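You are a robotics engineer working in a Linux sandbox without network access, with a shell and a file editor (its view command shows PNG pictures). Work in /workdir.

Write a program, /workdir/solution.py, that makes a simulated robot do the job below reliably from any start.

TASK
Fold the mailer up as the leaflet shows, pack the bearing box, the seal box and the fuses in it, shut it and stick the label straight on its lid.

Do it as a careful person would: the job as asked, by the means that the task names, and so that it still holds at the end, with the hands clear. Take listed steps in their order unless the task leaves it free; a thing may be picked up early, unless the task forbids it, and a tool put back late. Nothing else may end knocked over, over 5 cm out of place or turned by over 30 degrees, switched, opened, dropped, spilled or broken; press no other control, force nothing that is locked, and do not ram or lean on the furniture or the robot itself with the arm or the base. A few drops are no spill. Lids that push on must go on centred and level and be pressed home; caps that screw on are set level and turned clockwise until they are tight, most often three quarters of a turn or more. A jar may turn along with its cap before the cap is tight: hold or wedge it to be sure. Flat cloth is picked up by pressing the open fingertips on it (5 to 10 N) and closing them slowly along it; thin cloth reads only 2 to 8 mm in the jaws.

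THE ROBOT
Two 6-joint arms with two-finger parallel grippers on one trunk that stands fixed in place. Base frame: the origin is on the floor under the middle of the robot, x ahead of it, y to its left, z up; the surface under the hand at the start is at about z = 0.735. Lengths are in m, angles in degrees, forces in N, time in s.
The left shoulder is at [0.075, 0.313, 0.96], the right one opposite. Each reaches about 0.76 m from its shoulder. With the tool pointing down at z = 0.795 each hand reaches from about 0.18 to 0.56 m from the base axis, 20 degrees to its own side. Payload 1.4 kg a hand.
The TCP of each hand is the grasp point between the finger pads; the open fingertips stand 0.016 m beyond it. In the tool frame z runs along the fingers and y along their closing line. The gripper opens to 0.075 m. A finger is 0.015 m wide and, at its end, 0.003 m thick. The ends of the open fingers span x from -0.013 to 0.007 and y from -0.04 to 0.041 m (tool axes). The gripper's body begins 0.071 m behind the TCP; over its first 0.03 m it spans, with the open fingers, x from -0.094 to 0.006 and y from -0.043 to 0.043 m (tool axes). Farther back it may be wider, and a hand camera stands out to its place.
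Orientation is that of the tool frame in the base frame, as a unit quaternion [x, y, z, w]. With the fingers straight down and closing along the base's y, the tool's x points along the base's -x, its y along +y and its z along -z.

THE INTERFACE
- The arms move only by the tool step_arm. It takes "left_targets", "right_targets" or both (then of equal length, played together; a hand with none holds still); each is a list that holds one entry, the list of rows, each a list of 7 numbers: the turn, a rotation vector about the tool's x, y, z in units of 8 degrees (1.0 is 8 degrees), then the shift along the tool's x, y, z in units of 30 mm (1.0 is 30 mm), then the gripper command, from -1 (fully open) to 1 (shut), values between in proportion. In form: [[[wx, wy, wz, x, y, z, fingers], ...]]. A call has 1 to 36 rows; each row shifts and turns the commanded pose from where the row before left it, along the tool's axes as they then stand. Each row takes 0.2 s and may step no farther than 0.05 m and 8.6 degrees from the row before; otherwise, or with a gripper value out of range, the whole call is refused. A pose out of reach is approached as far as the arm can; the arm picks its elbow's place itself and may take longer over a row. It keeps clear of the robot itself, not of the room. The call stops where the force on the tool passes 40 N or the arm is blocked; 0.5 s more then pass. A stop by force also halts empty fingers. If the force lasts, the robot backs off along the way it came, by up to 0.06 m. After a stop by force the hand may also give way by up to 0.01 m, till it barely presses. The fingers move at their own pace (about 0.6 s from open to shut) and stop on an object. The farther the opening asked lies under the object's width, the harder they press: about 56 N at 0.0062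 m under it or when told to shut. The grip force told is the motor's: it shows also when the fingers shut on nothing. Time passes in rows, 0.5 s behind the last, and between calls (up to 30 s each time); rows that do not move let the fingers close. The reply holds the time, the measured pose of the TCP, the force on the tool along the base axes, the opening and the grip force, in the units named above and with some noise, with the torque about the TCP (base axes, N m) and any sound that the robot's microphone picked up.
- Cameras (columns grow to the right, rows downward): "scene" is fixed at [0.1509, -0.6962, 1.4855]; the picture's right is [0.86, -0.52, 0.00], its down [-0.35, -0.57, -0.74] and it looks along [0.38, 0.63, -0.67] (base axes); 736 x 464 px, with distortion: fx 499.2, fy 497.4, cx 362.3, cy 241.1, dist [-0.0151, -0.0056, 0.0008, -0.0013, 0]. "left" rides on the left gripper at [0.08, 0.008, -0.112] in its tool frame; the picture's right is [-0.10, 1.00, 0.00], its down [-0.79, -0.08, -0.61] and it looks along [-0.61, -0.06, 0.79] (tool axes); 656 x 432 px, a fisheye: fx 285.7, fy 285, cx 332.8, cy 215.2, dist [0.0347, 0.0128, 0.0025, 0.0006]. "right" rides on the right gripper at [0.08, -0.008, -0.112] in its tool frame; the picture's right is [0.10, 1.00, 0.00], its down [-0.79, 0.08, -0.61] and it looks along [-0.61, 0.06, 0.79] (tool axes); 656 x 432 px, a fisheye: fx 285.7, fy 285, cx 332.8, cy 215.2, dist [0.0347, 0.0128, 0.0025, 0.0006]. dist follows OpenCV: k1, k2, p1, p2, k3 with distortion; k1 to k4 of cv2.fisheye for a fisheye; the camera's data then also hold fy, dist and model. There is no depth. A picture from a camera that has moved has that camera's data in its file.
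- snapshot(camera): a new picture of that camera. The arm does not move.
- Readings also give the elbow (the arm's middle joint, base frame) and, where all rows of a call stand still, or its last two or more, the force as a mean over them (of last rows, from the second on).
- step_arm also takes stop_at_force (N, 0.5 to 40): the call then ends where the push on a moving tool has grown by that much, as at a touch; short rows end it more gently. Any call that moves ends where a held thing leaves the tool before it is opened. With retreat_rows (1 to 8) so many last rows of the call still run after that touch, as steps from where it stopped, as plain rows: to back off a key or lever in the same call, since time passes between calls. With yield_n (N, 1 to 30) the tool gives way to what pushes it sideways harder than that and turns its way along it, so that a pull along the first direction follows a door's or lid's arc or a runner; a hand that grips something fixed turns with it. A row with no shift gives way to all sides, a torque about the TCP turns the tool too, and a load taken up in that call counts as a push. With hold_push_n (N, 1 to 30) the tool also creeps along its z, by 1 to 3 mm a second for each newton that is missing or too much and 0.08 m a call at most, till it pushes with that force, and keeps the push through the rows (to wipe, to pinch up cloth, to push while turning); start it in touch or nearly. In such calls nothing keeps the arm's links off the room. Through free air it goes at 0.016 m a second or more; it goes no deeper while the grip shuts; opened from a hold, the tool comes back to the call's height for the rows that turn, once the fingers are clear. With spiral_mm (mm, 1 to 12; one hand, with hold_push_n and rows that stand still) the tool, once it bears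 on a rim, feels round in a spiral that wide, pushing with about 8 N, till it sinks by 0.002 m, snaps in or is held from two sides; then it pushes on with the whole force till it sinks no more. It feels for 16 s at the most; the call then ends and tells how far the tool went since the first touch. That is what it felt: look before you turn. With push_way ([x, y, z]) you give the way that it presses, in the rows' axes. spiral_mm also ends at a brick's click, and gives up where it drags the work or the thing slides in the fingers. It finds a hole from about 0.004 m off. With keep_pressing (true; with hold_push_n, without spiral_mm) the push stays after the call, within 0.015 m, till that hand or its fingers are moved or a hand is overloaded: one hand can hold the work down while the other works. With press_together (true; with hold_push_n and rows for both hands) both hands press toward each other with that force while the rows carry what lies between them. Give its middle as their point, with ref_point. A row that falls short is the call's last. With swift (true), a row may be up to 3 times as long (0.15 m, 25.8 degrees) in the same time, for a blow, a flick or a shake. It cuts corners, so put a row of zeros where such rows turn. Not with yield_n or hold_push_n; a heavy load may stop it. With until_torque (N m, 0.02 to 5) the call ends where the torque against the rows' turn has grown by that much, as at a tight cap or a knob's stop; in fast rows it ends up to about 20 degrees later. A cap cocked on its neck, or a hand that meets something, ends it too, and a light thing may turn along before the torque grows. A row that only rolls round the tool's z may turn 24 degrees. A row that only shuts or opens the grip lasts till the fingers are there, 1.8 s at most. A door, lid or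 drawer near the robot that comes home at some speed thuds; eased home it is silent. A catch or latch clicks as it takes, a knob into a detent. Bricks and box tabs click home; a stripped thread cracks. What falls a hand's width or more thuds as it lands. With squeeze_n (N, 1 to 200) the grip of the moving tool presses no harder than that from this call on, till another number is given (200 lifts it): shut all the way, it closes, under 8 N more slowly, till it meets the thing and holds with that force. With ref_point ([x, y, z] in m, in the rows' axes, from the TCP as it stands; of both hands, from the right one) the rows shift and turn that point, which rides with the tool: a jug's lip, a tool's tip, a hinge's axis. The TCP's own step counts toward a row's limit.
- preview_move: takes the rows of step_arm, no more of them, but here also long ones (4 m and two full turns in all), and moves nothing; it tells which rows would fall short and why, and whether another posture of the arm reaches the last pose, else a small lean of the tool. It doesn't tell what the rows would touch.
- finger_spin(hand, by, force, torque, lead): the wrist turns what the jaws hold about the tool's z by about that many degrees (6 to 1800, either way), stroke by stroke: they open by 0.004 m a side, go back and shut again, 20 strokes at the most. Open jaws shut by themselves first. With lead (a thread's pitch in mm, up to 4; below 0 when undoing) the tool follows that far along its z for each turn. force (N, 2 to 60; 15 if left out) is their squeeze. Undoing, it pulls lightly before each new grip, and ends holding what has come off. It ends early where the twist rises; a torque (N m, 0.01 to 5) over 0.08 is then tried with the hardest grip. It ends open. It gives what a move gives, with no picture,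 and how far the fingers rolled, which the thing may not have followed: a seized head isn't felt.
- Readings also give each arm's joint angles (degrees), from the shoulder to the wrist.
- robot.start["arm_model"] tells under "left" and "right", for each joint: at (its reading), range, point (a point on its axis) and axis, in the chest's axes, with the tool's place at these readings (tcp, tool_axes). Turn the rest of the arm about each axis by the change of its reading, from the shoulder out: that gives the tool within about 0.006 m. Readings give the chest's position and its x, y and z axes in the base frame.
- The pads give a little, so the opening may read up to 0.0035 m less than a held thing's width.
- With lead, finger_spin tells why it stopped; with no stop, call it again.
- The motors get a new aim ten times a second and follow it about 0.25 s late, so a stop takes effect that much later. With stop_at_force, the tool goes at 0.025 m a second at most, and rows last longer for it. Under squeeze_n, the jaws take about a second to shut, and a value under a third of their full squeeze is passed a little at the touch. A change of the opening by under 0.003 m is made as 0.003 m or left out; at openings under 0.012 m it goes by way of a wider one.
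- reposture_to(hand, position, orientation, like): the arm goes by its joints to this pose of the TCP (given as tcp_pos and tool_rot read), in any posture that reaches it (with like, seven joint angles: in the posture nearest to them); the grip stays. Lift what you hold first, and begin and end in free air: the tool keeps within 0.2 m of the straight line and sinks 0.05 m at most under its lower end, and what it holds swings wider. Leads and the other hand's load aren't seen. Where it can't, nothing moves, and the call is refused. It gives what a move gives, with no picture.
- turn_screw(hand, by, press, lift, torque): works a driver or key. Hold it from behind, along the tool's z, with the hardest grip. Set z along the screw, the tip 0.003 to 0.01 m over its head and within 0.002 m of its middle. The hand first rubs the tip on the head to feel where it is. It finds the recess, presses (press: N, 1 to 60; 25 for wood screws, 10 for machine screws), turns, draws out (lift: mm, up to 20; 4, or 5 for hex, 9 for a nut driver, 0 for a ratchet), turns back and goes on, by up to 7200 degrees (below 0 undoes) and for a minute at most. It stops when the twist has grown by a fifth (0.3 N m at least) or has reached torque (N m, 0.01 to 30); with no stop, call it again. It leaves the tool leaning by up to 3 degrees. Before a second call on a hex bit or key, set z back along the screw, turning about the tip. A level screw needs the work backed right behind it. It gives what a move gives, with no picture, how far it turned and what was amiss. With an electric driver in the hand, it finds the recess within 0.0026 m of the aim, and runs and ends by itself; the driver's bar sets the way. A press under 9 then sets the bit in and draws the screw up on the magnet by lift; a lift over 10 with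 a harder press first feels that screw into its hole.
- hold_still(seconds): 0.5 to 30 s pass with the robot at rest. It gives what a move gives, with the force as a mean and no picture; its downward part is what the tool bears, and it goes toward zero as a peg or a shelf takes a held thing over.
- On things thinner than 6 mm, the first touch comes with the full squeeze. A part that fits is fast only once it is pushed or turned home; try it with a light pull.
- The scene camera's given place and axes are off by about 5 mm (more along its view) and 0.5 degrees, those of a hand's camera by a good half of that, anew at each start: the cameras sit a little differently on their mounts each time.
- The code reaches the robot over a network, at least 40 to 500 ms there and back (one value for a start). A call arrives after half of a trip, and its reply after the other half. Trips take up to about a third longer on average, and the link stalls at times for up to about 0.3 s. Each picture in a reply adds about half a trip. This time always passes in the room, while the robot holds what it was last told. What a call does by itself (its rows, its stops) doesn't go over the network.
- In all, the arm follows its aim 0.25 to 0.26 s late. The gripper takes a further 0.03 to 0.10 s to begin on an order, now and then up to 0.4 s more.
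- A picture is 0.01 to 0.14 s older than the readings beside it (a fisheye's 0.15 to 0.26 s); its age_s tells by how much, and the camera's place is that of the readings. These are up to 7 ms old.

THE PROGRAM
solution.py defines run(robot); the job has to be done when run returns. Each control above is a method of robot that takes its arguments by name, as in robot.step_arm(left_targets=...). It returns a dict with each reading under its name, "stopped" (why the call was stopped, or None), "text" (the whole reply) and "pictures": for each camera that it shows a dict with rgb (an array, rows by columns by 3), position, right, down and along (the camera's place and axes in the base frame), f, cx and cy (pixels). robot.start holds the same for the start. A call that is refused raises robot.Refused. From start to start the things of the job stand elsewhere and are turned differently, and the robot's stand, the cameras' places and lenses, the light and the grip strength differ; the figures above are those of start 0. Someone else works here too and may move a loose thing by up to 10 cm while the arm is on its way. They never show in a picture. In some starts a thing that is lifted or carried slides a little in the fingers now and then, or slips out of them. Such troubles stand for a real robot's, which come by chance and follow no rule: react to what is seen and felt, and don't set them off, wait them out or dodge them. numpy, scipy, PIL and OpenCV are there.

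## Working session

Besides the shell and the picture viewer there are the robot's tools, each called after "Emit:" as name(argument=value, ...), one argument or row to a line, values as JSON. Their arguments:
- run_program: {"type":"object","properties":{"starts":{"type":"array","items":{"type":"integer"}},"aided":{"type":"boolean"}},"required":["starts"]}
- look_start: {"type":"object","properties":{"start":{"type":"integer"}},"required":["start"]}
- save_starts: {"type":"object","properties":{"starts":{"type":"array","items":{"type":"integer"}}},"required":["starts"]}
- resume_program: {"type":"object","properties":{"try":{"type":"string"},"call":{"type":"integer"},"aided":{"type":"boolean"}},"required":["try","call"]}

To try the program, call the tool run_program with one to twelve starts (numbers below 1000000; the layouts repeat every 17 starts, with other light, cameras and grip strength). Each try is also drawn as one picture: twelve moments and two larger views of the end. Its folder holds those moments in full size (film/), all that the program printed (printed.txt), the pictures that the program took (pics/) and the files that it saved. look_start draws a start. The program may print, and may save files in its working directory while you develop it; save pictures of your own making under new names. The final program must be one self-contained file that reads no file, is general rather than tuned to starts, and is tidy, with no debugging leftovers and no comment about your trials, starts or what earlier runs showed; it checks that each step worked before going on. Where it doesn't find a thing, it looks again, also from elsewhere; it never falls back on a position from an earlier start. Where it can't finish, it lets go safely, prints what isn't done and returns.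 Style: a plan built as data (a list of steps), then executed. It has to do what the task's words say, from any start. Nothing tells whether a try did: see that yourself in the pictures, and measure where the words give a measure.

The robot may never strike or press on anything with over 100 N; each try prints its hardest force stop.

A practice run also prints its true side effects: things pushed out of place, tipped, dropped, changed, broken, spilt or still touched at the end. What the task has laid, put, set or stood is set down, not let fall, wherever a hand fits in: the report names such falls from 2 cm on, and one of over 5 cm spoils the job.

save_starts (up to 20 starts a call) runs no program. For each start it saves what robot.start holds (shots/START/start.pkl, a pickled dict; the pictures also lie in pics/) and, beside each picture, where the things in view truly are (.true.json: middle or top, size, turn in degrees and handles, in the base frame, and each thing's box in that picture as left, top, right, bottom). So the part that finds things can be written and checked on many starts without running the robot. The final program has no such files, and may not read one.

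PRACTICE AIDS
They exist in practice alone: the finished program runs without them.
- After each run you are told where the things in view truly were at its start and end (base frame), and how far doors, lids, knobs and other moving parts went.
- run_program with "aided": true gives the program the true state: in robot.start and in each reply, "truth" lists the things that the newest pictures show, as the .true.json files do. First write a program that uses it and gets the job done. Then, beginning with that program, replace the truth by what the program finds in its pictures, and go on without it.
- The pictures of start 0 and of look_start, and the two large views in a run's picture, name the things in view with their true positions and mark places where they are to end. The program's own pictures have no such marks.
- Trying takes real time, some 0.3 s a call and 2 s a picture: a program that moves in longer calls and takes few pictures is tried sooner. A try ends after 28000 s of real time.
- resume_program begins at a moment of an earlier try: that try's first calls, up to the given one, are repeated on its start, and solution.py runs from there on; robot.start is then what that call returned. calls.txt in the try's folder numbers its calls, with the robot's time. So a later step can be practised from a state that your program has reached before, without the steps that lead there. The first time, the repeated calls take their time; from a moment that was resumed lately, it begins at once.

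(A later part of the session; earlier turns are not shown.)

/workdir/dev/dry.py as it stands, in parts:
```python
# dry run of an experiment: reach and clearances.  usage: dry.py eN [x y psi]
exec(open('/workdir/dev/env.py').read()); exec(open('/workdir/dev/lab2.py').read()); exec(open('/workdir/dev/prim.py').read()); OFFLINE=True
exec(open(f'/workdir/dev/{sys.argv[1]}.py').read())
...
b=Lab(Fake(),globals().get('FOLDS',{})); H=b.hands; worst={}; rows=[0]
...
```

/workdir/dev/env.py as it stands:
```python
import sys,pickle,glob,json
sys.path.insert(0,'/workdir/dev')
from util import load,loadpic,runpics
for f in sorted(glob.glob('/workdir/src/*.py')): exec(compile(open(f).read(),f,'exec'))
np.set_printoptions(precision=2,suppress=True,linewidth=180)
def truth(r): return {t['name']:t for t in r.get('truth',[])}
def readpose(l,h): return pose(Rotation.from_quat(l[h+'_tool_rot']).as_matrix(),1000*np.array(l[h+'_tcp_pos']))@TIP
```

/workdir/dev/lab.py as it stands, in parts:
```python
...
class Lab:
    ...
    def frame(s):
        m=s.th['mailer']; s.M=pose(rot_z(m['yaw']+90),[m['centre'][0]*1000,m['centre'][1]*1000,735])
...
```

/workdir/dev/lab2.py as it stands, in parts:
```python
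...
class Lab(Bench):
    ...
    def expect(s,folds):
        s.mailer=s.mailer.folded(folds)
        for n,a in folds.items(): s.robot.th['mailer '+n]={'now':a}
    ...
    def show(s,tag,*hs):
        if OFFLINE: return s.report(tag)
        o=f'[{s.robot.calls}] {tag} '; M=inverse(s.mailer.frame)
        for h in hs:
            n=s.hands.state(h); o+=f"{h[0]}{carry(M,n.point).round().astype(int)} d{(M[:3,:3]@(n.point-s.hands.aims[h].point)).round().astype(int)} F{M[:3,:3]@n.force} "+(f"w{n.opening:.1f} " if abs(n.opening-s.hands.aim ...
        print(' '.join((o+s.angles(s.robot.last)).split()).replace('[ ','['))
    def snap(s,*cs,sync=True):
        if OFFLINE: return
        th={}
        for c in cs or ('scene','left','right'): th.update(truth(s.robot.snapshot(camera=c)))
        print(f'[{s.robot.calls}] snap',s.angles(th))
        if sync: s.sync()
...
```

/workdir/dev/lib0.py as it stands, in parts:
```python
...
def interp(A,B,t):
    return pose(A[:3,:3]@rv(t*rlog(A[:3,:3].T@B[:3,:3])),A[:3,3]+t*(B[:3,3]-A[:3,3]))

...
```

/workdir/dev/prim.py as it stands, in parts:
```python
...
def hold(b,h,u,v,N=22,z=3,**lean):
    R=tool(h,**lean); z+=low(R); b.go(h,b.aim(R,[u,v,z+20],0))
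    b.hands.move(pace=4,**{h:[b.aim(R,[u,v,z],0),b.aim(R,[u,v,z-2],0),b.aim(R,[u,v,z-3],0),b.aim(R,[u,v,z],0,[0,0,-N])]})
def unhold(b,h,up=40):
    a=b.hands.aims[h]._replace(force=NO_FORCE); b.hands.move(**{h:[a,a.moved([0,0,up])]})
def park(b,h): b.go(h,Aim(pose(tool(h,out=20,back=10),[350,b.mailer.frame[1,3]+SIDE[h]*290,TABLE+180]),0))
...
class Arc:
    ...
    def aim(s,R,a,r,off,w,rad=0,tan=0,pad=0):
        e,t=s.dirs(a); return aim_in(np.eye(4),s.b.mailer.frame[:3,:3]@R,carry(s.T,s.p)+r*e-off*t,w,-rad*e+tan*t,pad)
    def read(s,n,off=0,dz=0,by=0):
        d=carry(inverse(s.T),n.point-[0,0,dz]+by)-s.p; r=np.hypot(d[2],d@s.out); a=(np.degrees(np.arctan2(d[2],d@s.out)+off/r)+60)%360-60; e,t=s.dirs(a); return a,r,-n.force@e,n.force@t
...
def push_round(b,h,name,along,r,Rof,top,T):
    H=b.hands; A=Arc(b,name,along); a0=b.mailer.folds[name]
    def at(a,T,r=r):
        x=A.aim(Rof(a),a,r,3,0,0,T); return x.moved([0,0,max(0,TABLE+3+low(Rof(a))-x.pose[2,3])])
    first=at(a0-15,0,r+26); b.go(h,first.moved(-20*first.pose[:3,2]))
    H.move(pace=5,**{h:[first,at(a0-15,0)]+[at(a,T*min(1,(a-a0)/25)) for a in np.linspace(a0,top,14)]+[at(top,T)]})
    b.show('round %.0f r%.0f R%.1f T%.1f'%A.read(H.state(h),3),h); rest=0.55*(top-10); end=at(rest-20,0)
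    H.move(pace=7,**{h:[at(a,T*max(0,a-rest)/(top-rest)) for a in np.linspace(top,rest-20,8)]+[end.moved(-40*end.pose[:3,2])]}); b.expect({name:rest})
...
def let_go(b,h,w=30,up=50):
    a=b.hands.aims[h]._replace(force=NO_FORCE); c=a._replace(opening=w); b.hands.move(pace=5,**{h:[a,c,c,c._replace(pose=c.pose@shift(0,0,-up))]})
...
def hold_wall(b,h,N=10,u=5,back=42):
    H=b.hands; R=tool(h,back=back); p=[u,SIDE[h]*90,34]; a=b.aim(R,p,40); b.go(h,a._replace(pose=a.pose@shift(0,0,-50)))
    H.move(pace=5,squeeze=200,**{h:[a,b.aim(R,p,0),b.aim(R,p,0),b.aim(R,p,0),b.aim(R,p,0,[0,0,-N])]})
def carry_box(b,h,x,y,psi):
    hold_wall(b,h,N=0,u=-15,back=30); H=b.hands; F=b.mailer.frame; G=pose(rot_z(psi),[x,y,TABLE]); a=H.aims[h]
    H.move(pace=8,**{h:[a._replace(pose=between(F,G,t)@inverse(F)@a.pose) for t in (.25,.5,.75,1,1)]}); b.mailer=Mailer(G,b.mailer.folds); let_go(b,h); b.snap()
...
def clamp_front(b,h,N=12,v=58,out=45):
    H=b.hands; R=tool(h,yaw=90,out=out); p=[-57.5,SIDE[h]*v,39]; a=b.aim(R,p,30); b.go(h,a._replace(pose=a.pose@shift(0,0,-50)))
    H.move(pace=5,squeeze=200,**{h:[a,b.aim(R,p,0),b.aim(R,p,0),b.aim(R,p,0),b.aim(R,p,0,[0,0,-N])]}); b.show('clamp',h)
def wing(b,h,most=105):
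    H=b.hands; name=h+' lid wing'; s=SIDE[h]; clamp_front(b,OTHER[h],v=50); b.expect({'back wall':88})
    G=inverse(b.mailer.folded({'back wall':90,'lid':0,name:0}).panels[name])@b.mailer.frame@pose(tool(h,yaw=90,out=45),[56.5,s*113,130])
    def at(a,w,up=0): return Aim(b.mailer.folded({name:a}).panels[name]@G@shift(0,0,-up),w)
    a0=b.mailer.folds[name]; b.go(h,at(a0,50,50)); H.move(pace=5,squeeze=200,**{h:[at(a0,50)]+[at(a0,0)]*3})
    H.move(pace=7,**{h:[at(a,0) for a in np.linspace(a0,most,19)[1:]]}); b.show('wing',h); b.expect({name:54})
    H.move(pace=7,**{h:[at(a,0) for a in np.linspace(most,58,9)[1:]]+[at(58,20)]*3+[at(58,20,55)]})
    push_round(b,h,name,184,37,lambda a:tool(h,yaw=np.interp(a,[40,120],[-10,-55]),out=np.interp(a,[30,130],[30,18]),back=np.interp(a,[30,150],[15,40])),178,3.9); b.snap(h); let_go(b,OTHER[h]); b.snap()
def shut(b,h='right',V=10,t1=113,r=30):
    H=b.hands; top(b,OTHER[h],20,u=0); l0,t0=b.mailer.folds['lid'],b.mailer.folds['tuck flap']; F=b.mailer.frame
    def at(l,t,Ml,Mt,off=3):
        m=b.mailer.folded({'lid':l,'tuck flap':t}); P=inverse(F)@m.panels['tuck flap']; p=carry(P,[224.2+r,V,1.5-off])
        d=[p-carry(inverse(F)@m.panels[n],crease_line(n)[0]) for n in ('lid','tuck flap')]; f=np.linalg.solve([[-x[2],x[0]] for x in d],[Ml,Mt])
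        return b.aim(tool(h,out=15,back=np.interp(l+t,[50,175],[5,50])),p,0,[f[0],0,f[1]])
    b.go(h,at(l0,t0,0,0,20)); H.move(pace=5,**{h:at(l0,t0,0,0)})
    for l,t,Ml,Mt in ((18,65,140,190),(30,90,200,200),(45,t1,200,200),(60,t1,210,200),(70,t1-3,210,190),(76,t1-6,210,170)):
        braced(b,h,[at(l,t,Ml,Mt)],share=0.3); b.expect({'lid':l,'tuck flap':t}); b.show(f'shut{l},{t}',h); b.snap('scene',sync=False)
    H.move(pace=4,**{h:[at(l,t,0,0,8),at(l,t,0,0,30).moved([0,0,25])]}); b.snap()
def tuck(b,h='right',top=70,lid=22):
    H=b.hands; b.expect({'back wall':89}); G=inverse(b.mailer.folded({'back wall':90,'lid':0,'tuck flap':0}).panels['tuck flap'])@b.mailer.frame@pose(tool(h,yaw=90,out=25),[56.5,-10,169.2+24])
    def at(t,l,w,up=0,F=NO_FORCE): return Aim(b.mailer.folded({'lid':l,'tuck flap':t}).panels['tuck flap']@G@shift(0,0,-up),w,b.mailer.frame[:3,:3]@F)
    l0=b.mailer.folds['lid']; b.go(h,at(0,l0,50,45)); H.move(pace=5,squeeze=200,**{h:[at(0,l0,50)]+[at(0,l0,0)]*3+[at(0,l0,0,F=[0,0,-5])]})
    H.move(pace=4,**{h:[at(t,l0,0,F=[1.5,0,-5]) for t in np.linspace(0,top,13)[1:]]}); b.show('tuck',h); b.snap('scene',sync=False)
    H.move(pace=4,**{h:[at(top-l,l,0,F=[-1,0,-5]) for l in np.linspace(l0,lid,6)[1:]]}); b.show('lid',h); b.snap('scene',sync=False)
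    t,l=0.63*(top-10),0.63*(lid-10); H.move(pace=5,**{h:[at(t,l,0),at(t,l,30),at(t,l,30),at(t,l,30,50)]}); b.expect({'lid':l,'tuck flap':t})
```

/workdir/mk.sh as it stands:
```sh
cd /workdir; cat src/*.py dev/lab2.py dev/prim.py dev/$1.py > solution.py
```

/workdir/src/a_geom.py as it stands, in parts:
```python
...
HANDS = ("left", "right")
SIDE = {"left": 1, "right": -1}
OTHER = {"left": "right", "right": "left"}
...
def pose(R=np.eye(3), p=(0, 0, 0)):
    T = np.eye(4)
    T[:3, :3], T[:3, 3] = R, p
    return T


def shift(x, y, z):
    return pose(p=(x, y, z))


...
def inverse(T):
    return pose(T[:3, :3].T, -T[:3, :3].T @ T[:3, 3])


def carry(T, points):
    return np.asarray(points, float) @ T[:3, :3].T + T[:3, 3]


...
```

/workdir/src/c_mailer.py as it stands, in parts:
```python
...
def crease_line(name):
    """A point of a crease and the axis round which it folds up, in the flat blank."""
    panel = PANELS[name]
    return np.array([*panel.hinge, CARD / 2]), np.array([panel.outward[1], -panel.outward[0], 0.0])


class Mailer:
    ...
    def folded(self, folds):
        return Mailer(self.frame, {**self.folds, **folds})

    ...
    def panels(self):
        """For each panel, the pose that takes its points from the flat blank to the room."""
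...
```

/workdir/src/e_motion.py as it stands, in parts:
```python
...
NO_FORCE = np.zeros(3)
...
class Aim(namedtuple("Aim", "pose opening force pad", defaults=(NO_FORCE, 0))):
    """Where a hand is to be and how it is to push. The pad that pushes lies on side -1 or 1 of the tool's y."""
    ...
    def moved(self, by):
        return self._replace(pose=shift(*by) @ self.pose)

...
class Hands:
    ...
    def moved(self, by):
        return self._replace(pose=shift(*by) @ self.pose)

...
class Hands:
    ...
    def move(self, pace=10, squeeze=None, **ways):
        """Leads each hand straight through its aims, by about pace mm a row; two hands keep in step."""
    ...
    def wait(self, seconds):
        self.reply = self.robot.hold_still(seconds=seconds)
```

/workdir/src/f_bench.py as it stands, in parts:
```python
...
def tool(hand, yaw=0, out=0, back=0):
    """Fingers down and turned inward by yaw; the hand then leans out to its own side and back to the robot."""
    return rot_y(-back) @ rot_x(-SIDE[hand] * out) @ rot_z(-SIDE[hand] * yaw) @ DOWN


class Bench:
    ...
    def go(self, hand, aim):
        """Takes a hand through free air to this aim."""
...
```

Emit:
resume_program(
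  try="039_start0",
  call=155,
  aided=true,
)

```text
start 0: the program ran to its end; ended at 519 s after 47 calls; force stops 0; side effects: none; picture: runs/041_start0/film.png
truly, at the start (base frame, m): mailer middle [0.364, -0.08, 0.736], turned -92.0 degrees; bearing box middle [0.63, 0.273, 0.753], turned 65.0 degrees; mailer inside top [0.368, -0.08, 0.738], turned -92.0 degrees; seal box middle [0.562, 0.324, 0.758], turned 54.0 degrees; fuses middle [0.493, 0.375, 0.755], turned 64.0 degrees; label middle [0.409, -0.417, 0.81], turned -79.0 degrees; mailer front wall middle [0.279, -0.077, 0.736], turned to 0.0 degrees (shut 90.0, open 0.0); mailer right front ear middle [0.276, -0.192, 0.736], turned to -0.0 degrees (shut 90.0, open 0.0); mailer right outer wall middle [0.36, -0.202, 0.736], turned to -0.0 degrees (shut 90.0, open 0.0); mailer right wall top middle [0.358, -0.235, 0.736], turned to 0.0 degrees (shut 90.0, open 0.0); mailer back wall middle [0.449, -0.083, 0.736], turned to -0.0 degrees (shut 90.0, open 0.0); mailer right inner wall middle [0.357, -0.267, 0.736], turned to 0.0 degrees (shut 90.0, open 0.0); mailer right back ear middle [0.444, -0.198, 0.736], turned to 0.0 degrees (shut 90.0, open 0.0); mailer left front ear middle [0.283, 0.038, 0.736], turned to -0.0 degrees (shut 90.0, open 0.0); mailer left outer wall middle [0.368, 0.042, 0.736], turned to -0.0 degrees (shut 90.0, open 0.0); mailer left wall top middle [0.369, 0.075, 0.736], turned to 0.0 degrees (shut 90.0, open 0.0)
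truly, at the end (base frame, m): mailer middle [0.395, -0.011, 0.736], turned -91.0 degrees; bearing box middle [0.63, 0.273, 0.753], turned 65.0 degrees; mailer inside top [0.399, -0.011, 0.738], turned -91.0 degrees; seal box middle [0.562, 0.324, 0.758], turned 54.0 degrees; fuses middle [0.493, 0.375, 0.755], turned 64.0 degrees; label middle [0.409, -0.417, 0.81], turned -79.0 degrees; mailer right wall top middle [0.394, -0.101, 0.795], turned to 80.3 degrees (shut 90.0, open 0.0); mailer right inner wall middle [0.394, -0.097, 0.767], turned to 98.9 degrees (shut 90.0, open 0.0); mailer right outer wall middle [0.394, -0.105, 0.766], turned to 89.6 degrees (shut 90.0, open 0.0); mailer right lid wing middle [0.439, -0.096, 0.852], turned to 82.8 degrees (shut 90.0, open 0.0); mailer right back ear middle [0.428, -0.101, 0.766], turned to 89.5 degrees (shut 90.0, open 0.0); mailer front wall middle [0.338, -0.01, 0.765], turned to 89.7 degrees (shut 90.0, open 0.0); mailer lid middle [0.46, -0.012, 0.849], turned to -1.5 degrees (shut 90.0, open 0.0); mailer back wall middle [0.453, -0.012, 0.766], turned to 86.2 degrees (shut 90.0, open 0.0); mailer tuck flap middle [0.468, -0.012, 0.929], turned to -0.0 degrees (shut 90.0, open 0.0); mailer left front ear middle [0.364, 0.079, 0.764], turned to 89.5 degrees (shut 90.0, open 0.0)
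truly, parts that move: mailer front wall turns from 90 (shut) to 0 (open) degrees: 0 at the start, 0 to 90.3 on the way, 89.7 at the end; mailer right front ear turns from 90 (shut) to 0 (open) degrees: -0 at the start, -0 to 89.6 on the way, 89.5 at the end; mailer right outer wall turns from 90 (shut) to 0 (open) degrees: -0 at the start, -0 to 90 on the way, 89.6 at the end; mailer right wall top turns from 90 (shut) to 0 (open) degrees: 0 at the start, 0 to 80.3 on the way, 80.3 at the end; mailer back wall turns from 90 (shut) to 0 (open) degrees: -0 at the start, -0 to 87.9 on the way, 86.2 at the end; mailer right inner wall turns from 90 (shut) to 0 (open) degrees: 0 at the start, 0 to 101.4 on the way, 98.9 at the end; mailer right back ear turns from 90 (shut) to 0 (open) degrees: 0 at the start, 0 to 89.5 on the way, 89.5 at the end; mailer left front ear turns from 90 (shut) to 0 (open) degrees: -0 at the start, -0 to 89.5 on the way, 89.5 at the end
[3] snap fw=88 lbe=90 lfe=90 liw=99 low=90 lwt=80 rfe=90 riw=100 rwt=79
[11] snap bw=86 rbe=90 row=90
[14] clamp l[-56 47 41] d[2 -3 2] F[-0.3 0.8 -11. ] w2.5 M[3 0 2] 0 t0
[17] wing r[33 -74 133] d[2 0 2] F[-0.6 0.1 0.2] w2.2 fw=90 rlw=104 M[3 0 3] 0 t2
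[21] round 196 r39 R-0.4 T2.0 r[69 -44 142] d[12 1 13] F[2.1 -0.1 -0.4] bw=83 l=-10 rlw=153 M[3 0 1] 0 t0
[23] snap bw=86 rlw=83 M[3 0 2] 0 t0
[27] snap 
[30] clamp r[-55 -48 41] d[3 2 2] F[-0.2 -0.2 -11. ] w2.5 l=-1
[33] wing l[47 76 133] d[3 1 -1] F[-0.7 -0.3 0.1] w2.2 llw=105 l=-9
[37] round 192 r37 R-1.4 T3.0 l[80 46 140] d[12 1 11] F[2.9 -0.7 -1.7] llw=172 l=-10 M[2 0 1] -1 t0
[39] snap llw=94 M[2 0 2] -1 t0
[43] snap l=-2
TROUBLE the right hand finds no way to its aim
[44] stop l[-49 287 180] d[1 -2 0] F[-0.2 0.5 0.3] r[-57 -86 77] d[1 1 3] F[0.2 0.5 -0.4]
[47] snap
```

```bash
cd /workdir && python3 - <<'E'
s=open('dev/prim.py').read()
a=s.index('    push_round(b,h,name,184'); c=s.index('def shut')
s=s[:a]+'''    flatten(b,h); b.snap(h); let_go(b,OTHER[h]); b.snap()
def flatten(b,h):
    H=b.hands; name=h+' lid wing'; A=Arc(b,name,178); R=tool(h,yaw=90,out=55,back=-3); pad=-np.sign(R[0,1]); a0=b.mailer.folds[name]
    def at(a,T,w=58,r=36): return A.aim(R,a,r,3,w,0,T,pad)
    first=at(a0-22,0); b.go(h,first._replace(pose=first.pose@shift(0,0,-25)))
    H.move(pace=5,**{h:[first]+[at(a,3.4*min(1,(a-a0)/40)) for a in np.linspace(a0,135,9)]}); b.show('slid',h)
    H.move(pace=5,squeeze=25,**{h:[at(150,2,32),at(172,0,0),at(172,0,0),at(172,0,0)]}); b.show('flat',h); b.expect({name:95}); last=at(70,0,66,44)
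    H.move(pace=5,**{h:[at(150,1,32),at(125,1,50),at(100,0,58),last,last._replace(pose=last.pose@shift(0,0,-30))]})
'''+s[c:]
s=s.replace("tool(h,yaw=90,out=25),[56.5,-10","tool(h,yaw=90,out=40),[56.5,-20").replace("def tuck(b,h='right',top=70,lid=22)","def tuck(b,h='right',top=64,lid=22)").replace("b.expect({'back wall':89}); G=inverse(b.mailer.folded({'back wall':90,'lid':0,'tuck","G=inverse(b.mailer.folded({'back wall':90,'lid':0,'tuck")
open('dev/prim.py','w').write(s)
E
cat > dev/e17.py <<'E'
FOLDS={'front wall':87,'back wall':86,'left lid wing':94,'right lid wing':83,**{f'{h} {n}':a for h in HANDS for n,a in (('front ear',90),('back ear',90),('outer wall',90),('wall top',82),('inner wall',98))}}
AT=[395,-11,-1]
def exp(b):
    b.snap(); park(b,'right'); clamp_front(b,'left',v=50); flatten(b,'right'); let_go(b,'left'); park(b,'left'); b.snap()
    tuck(b); b.snap(); shut(b); unhold(b,'left'); b.snap(); b.hands.wait(.5)
E
sh mk.sh e17; python3 dev/dry.py e17 | sed 's/ .:.[fb]e=[-0-9]*\| .:.ow=[-0-9]*\| .:.iw=[-0-9]*//g' | cut -c1-150 | head -6; tail -1 runs/041_start0/calls.txt
```

```text
clamp l:fw=-1 l:lwt=6
slid l:fw=-1 l:lwt=6 r:rlw=-5
flat l:fw=-1 l:lwt=6 r:l=-8 r:tf=-11 r:rlw=-8
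tuck l:fw=-1 l:lwt=6 r:l=-6 r:tf=-7 r:rlw=-8
lid 
top 
202 518.9 s snapshot
```

Emit:
resume_program(
  try="041_start0",
  call=202,
  aided=true,
)

```text
start 0: the program ran to its end; ended at 615 s after 45 calls; force stops 0; side effects: pk mailer flap is still touched; pk mailer left roll is still touched; picture: runs/042_start0/film.png
truly, at the start (base frame, m): mailer middle [0.364, -0.08, 0.736], turned -92.0 degrees; bearing box middle [0.63, 0.273, 0.753], turned 65.0 degrees; mailer inside top [0.368, -0.08, 0.738], turned -92.0 degrees; seal box middle [0.562, 0.324, 0.758], turned 54.0 degrees; fuses middle [0.493, 0.375, 0.755], turned 64.0 degrees; label middle [0.409, -0.417, 0.81], turned -79.0 degrees; mailer front wall middle [0.279, -0.077, 0.736], turned to 0.0 degrees (shut 90.0, open 0.0); mailer right front ear middle [0.276, -0.192, 0.736], turned to -0.0 degrees (shut 90.0, open 0.0); mailer right outer wall middle [0.36, -0.202, 0.736], turned to -0.0 degrees (shut 90.0, open 0.0); mailer right wall top middle [0.358, -0.235, 0.736], turned to 0.0 degrees (shut 90.0, open 0.0); mailer back wall middle [0.449, -0.083, 0.736], turned to -0.0 degrees (shut 90.0, open 0.0); mailer right inner wall middle [0.357, -0.267, 0.736], turned to 0.0 degrees (shut 90.0, open 0.0); mailer right back ear middle [0.444, -0.198, 0.736], turned to 0.0 degrees (shut 90.0, open 0.0); mailer left front ear middle [0.283, 0.038, 0.736], turned to -0.0 degrees (shut 90.0, open 0.0); mailer left outer wall middle [0.368, 0.042, 0.736], turned to -0.0 degrees (shut 90.0, open 0.0); mailer left wall top middle [0.369, 0.075, 0.736], turned to 0.0 degrees (shut 90.0, open 0.0)
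truly, at the end (base frame, m): mailer middle [0.404, -0.006, 0.737], turned -86.0 degrees; bearing box middle [0.63, 0.273, 0.753], turned 65.0 degrees; seal box middle [0.562, 0.324, 0.758], turned 54.0 degrees; fuses middle [0.493, 0.375, 0.755], turned 64.0 degrees; label middle [0.409, -0.417, 0.81], turned -79.0 degrees; mailer left wall top middle [0.398, 0.084, 0.795], turned to 80.9 degrees (shut 90.0, open 0.0); mailer tuck flap middle [0.326, -0.011, 0.804], turned to 25.2 degrees (shut 90.0, open 0.0); mailer left lid wing middle [0.395, 0.074, 0.782], turned to 93.5 degrees (shut 90.0, open 0.0); mailer left outer wall middle [0.397, 0.087, 0.766], turned to 89.6 degrees (shut 90.0, open 0.0); mailer left inner wall middle [0.398, 0.08, 0.767], turned to 98.3 degrees (shut 90.0, open 0.0); mailer front wall middle [0.347, -0.01, 0.765], turned to 89.9 degrees (shut 90.0, open 0.0); mailer lid middle [0.405, -0.006, 0.803], turned to 80.3 degrees (shut 90.0, open 0.0); mailer right front ear middle [0.378, -0.098, 0.764], turned to 89.5 degrees (shut 90.0, open 0.0); mailer right lid wing middle [0.406, -0.086, 0.782], turned to 95.4 degrees (shut 90.0, open 0.0); mailer right wall top middle [0.41, -0.096, 0.795], turned to 80.6 degrees (shut 90.0, open 0.0); mailer right outer wall middle [0.41, -0.099, 0.766], turned to 89.6 degrees (shut 90.0, open 0.0)
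truly, parts that move: mailer front wall turns from 90 (shut) to 0 (open) degrees: 0 at the start, 0 to 90.3 on the way, 89.9 at the end; mailer right front ear turns from 90 (shut) to 0 (open) degrees: -0 at the start, -0 to 89.6 on the way, 89.5 at the end; mailer right outer wall turns from 90 (shut) to 0 (open) degrees: -0 at the start, -0 to 90 on the way, 89.6 at the end; mailer right wall top turns from 90 (shut) to 0 (open) degrees: 0 at the start, 0 to 80.6 on the way, 80.6 at the end; mailer back wall turns from 90 (shut) to 0 (open) degrees: -0 at the start, -0 to 91.3 on the way, 91 at the end; mailer right inner wall turns from 90 (shut) to 0 (open) degrees: 0 at the start, 0 to 101.4 on the way, 98.7 at the end; mailer right back ear turns from 90 (shut) to 0 (open) degrees: 0 at the start, 0 to 89.5 on the way, 89.5 at the end; mailer left front ear turns from 90 (shut) to 0 (open) degrees: -0 at the start, -0 to 89.5 on the way, 89.5 at the end
[3] snap bw=86 fw=90 lfe=90 liw=98 lwt=81 rbe=90 riw=99 rlw=83 row=90 rwt=80
   >> heard: click, click
[6] clamp l[-58 50 42] d[-1 0 3] F[0.3 -0.5 -12.5] w2.5 bw=89 lbe=90 llw=94 low=90
[8] slid r[50 -56 131] d[11 2 6] F[0.7 1.9 -1. ] l=-4 rlw=154
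[9] flat r[55 -48 127] d[-3 -1 4] F[0.2 0.8 -0.9] w6.8 l=-1 rlw=172
[15] snap rlw=96
[18] tuck r[42 -22 182] d[1 -2 1] F[-0.3 -1. -3.2] w2.2 l=4 tf=61 M[2 0 4] 0 t3
[19] snap  M[2 0 4] 0 t3
[20] lid r[-6 -20 173] d[-2 0 0] F[1. 0.8 -4.9] w2.2 bw=91 l=21 tf=41 M[2 0 1] 0 t0
[21] snap  M[2 0 1] 0 t0
[25] snap l=7 tf=30 M[2 1 1] 0 t0
[27] top l[-1 96 63] d[-1 6 0] F[0.3 -2.1 -21.4] M[0 0 9] 0 t5
[30] shut18,65 r[13 1 163] d[24 -9 -6] F[-1.4 -0.3 -1.9] l=24
[31] snap 
[32] shut30,90 r[-15 6 144] d[14 -4 4] F[0.5 -0.2 -3.7] l=42
[33] snap 
[34] shut45,113 r[-39 11 110] d[-2 1 1] F[4.7 -0.7 -3.9] l=66
[35] snap 
[36] shut60,113 r[-46 11 86] d[1 1 4] F[5.9 -0.2 -3.2] l=80
[37] snap 
[38] shut70,110 r[-42 9 72] d[9 -1 8] F[4.2 0. -2.1] l=87 M[6 4 1] 4 t0
[39] snap  M[6 4 1] 4 t0
[40] shut76,107 r[-41 9 69] d[11 -1 16] F[5.9 1.6 -4.8] l=89 tf=23 M[7 4 1] 5 t0
[41] snap  M[7 4 1] 5 t0
   >> right hand out of reach, approached as far as the arm can: row 9 (row 9: the arm would meet the robot's body; short by 0.003 m and 0.0 degrees)
TROUBLE a place was out of reach
[42] stop l[-3 94 63] d[-3 4 -1] F[-1.3 -1.4 -20.1] r[-67 13 76] d[0 0 0] F[1.4 0.9 -1.7] l=80 tf=25 M[7 4 2] 5 t0
[45] snap rfe=90 M[7 4 2] 5 t0
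```

```bash
cd /workdir
python3 - <<'E'
s=open('dev/prim.py').read()
s=s.replace("""def carry_box(b,h,x,y,psi):
    hold_wall(b,h,N=0,u=-15,back=30);""","""def carry_box(b,h,x,y,psi):
    clamp_front(b,h,N=0,v=40,out=35);""")
a=s.index('def tuck')
s=s[:a]+'''def tuck(b,h='right',top=84):
    H=b.hands; G=inverse(b.mailer.folded({'back wall':90,'lid':0,'tuck flap':0}).panels['tuck flap'])@b.mailer.frame@pose(tool(h,yaw=90,out=20),[56.5,-20,169.2+24])
    def at(t,l,w,up=0,F=NO_FORCE): return Aim(b.mailer.folded({'back wall':87,'lid':l,'tuck flap':t}).panels['tuck flap']@G@shift(0,0,-up),w,b.mailer.frame[:3,:3]@F)
    l0=b.mailer.folds['lid']; b.go(h,at(5,l0,50,45)); H.move(pace=5,squeeze=200,**{h:[at(5,l0,50)]+[at(5,l0,0)]*3+[at(5,l0,0,F=[0,0,-6])]})
    H.move(pace=4,**{h:[at(t,-2,0,F=[2,0,-6]) for t in np.linspace(5,top,13)[1:]]}); b.show('tuck',h); b.snap('scene',sync=False)
    t=0.6*(top-10); H.move(pace=5,**{h:[at(t+15,0,0,F=[0,0,-3]),at(t,0,0),at(t,0,30),at(t,0,30),at(t,0,30,50)]}); b.expect({'lid':0,'tuck flap':t})
def backstop(b,h,N=14,v=35): hold(b,h,u=66,v=SIDE[h]*v,z=0,out=50,back=0,N=N); b.show('stop',h)
def shut(b,h='right',V=20,t1=113):
    H=b.hands; backstop(b,OTHER[h]); l0,t0=b.mailer.folds['lid'],b.mailer.folds['tuck flap']; F=b.mailer.frame
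    def at(l,t,Ml,Mt,off=3,r=34):
        m=b.mailer.folded({'lid':l,'tuck flap':t}); P=inverse(F)@m.panels['tuck flap']; p=carry(P,[224.2+r,V,1.5-off])
        d=[p-carry(inverse(F)@m.panels[n],crease_line(n)[0]) for n in ('lid','tuck flap')]; f=np.linalg.solve([[-x[2],x[0]] for x in d],[Ml,Mt])
        return b.aim(tool(h,yaw=90,out=15,back=np.interp(l+t,[60,175],[0,50])),p,0,[f[0],0,f[1]])
    b.go(h,at(l0,t0,0,0,20)); H.move(pace=5,**{h:at(l0,t0,0,0)})
    for l,t,Ml,Mt in ((3,65,160,100),(5,90,250,190),(20,t1-3,250,200),(40,t1,190,200),(58,t1,180,200),(68,t1-3,180,190),(74,t1-6,180,170)):
        H.move(pace=4,**{h:at(l,t,Ml,Mt)}); b.expect({'lid':l,'tuck flap':t}); b.show(f'shut{l},{t}',h)
    H.move(pace=4,**{h:[at(l,t,0,0,8),at(l-15,t-10,0,0,30).moved([0,0,25])]}); b.snap()
E
cat > dev/e17.py <<'E'
FOLDS={'front wall':87,'back wall':86,'left lid wing':94,'right lid wing':96,**{f'{h} {n}':a for h in HANDS for n,a in (('front ear',90),('back ear',90),('outer wall',90),('wall top',82),('inner wall',98))}}
AT=[395,-11,-1]
def exp(b):
    b.snap(); carry_box(b,'right',400,-70,0); tuck(b); b.snap(); shut(b); unhold(b,'left'); b.snap(); b.hands.wait(.5)
E
python3 - <<'E'
s=open('/workdir/dev/prim.py').read()
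print(s.count('def shut'),s.count('def tuck'),s.count('backstop'))
E
```

```text
1 1 0  File "<stdin>", line 6
    s=s[:a]+'''def tuck(b,h='right',top=84):
            ^
SyntaxError: unterminated triple-quoted string literal (detected at line 22)
```

```bash
cd /workdir && ls && wc -l src/* dev/*.py && cat mk.sh
```

```text
dev
mk.sh
pics
runs
shots
solution.py
src
start0
tmp
   96 src/a_geom.py
   89 src/b_arm.py
   69 src/c_mailer.py
  104 src/d_room.py
  238 src/e_motion.py
   46 src/f_bench.py
   43 dev/cal1.py
   37 dev/cal2.py
   41 dev/cal3.py
   32 dev/dry.py
   27 dev/e1.py
    5 dev/e10.py
    7 dev/e11.py
    6 dev/e12.py
    3 dev/e13.py
    5 dev/e14.py
    6 dev/e15.py
    5 dev/e16.py
    4 dev/e17.py
   25 dev/e2.py
   22 dev/e3.py
   19 dev/e4.py
   24 dev/e5.py
   14 dev/e6.py
   13 dev/e7.py
   18 dev/e8.py
   27 dev/e9.py
    7 dev/env.py
   55 dev/fit0.py
   12 dev/fit1.py
   12 dev/kp.py
   80 dev/lab.py
   59 dev/lab2.py
   96 dev/lib0.py
   13 dev/mont.py
   12 dev/ov.py
  170 dev/prim.py
   11 dev/t.py
   13 dev/top.py
   20 dev/top2.py
   41 dev/util.py
 1626 total
cd /workdir; cat src/*.py dev/lab2.py dev/prim.py dev/$1.py > solution.py
```

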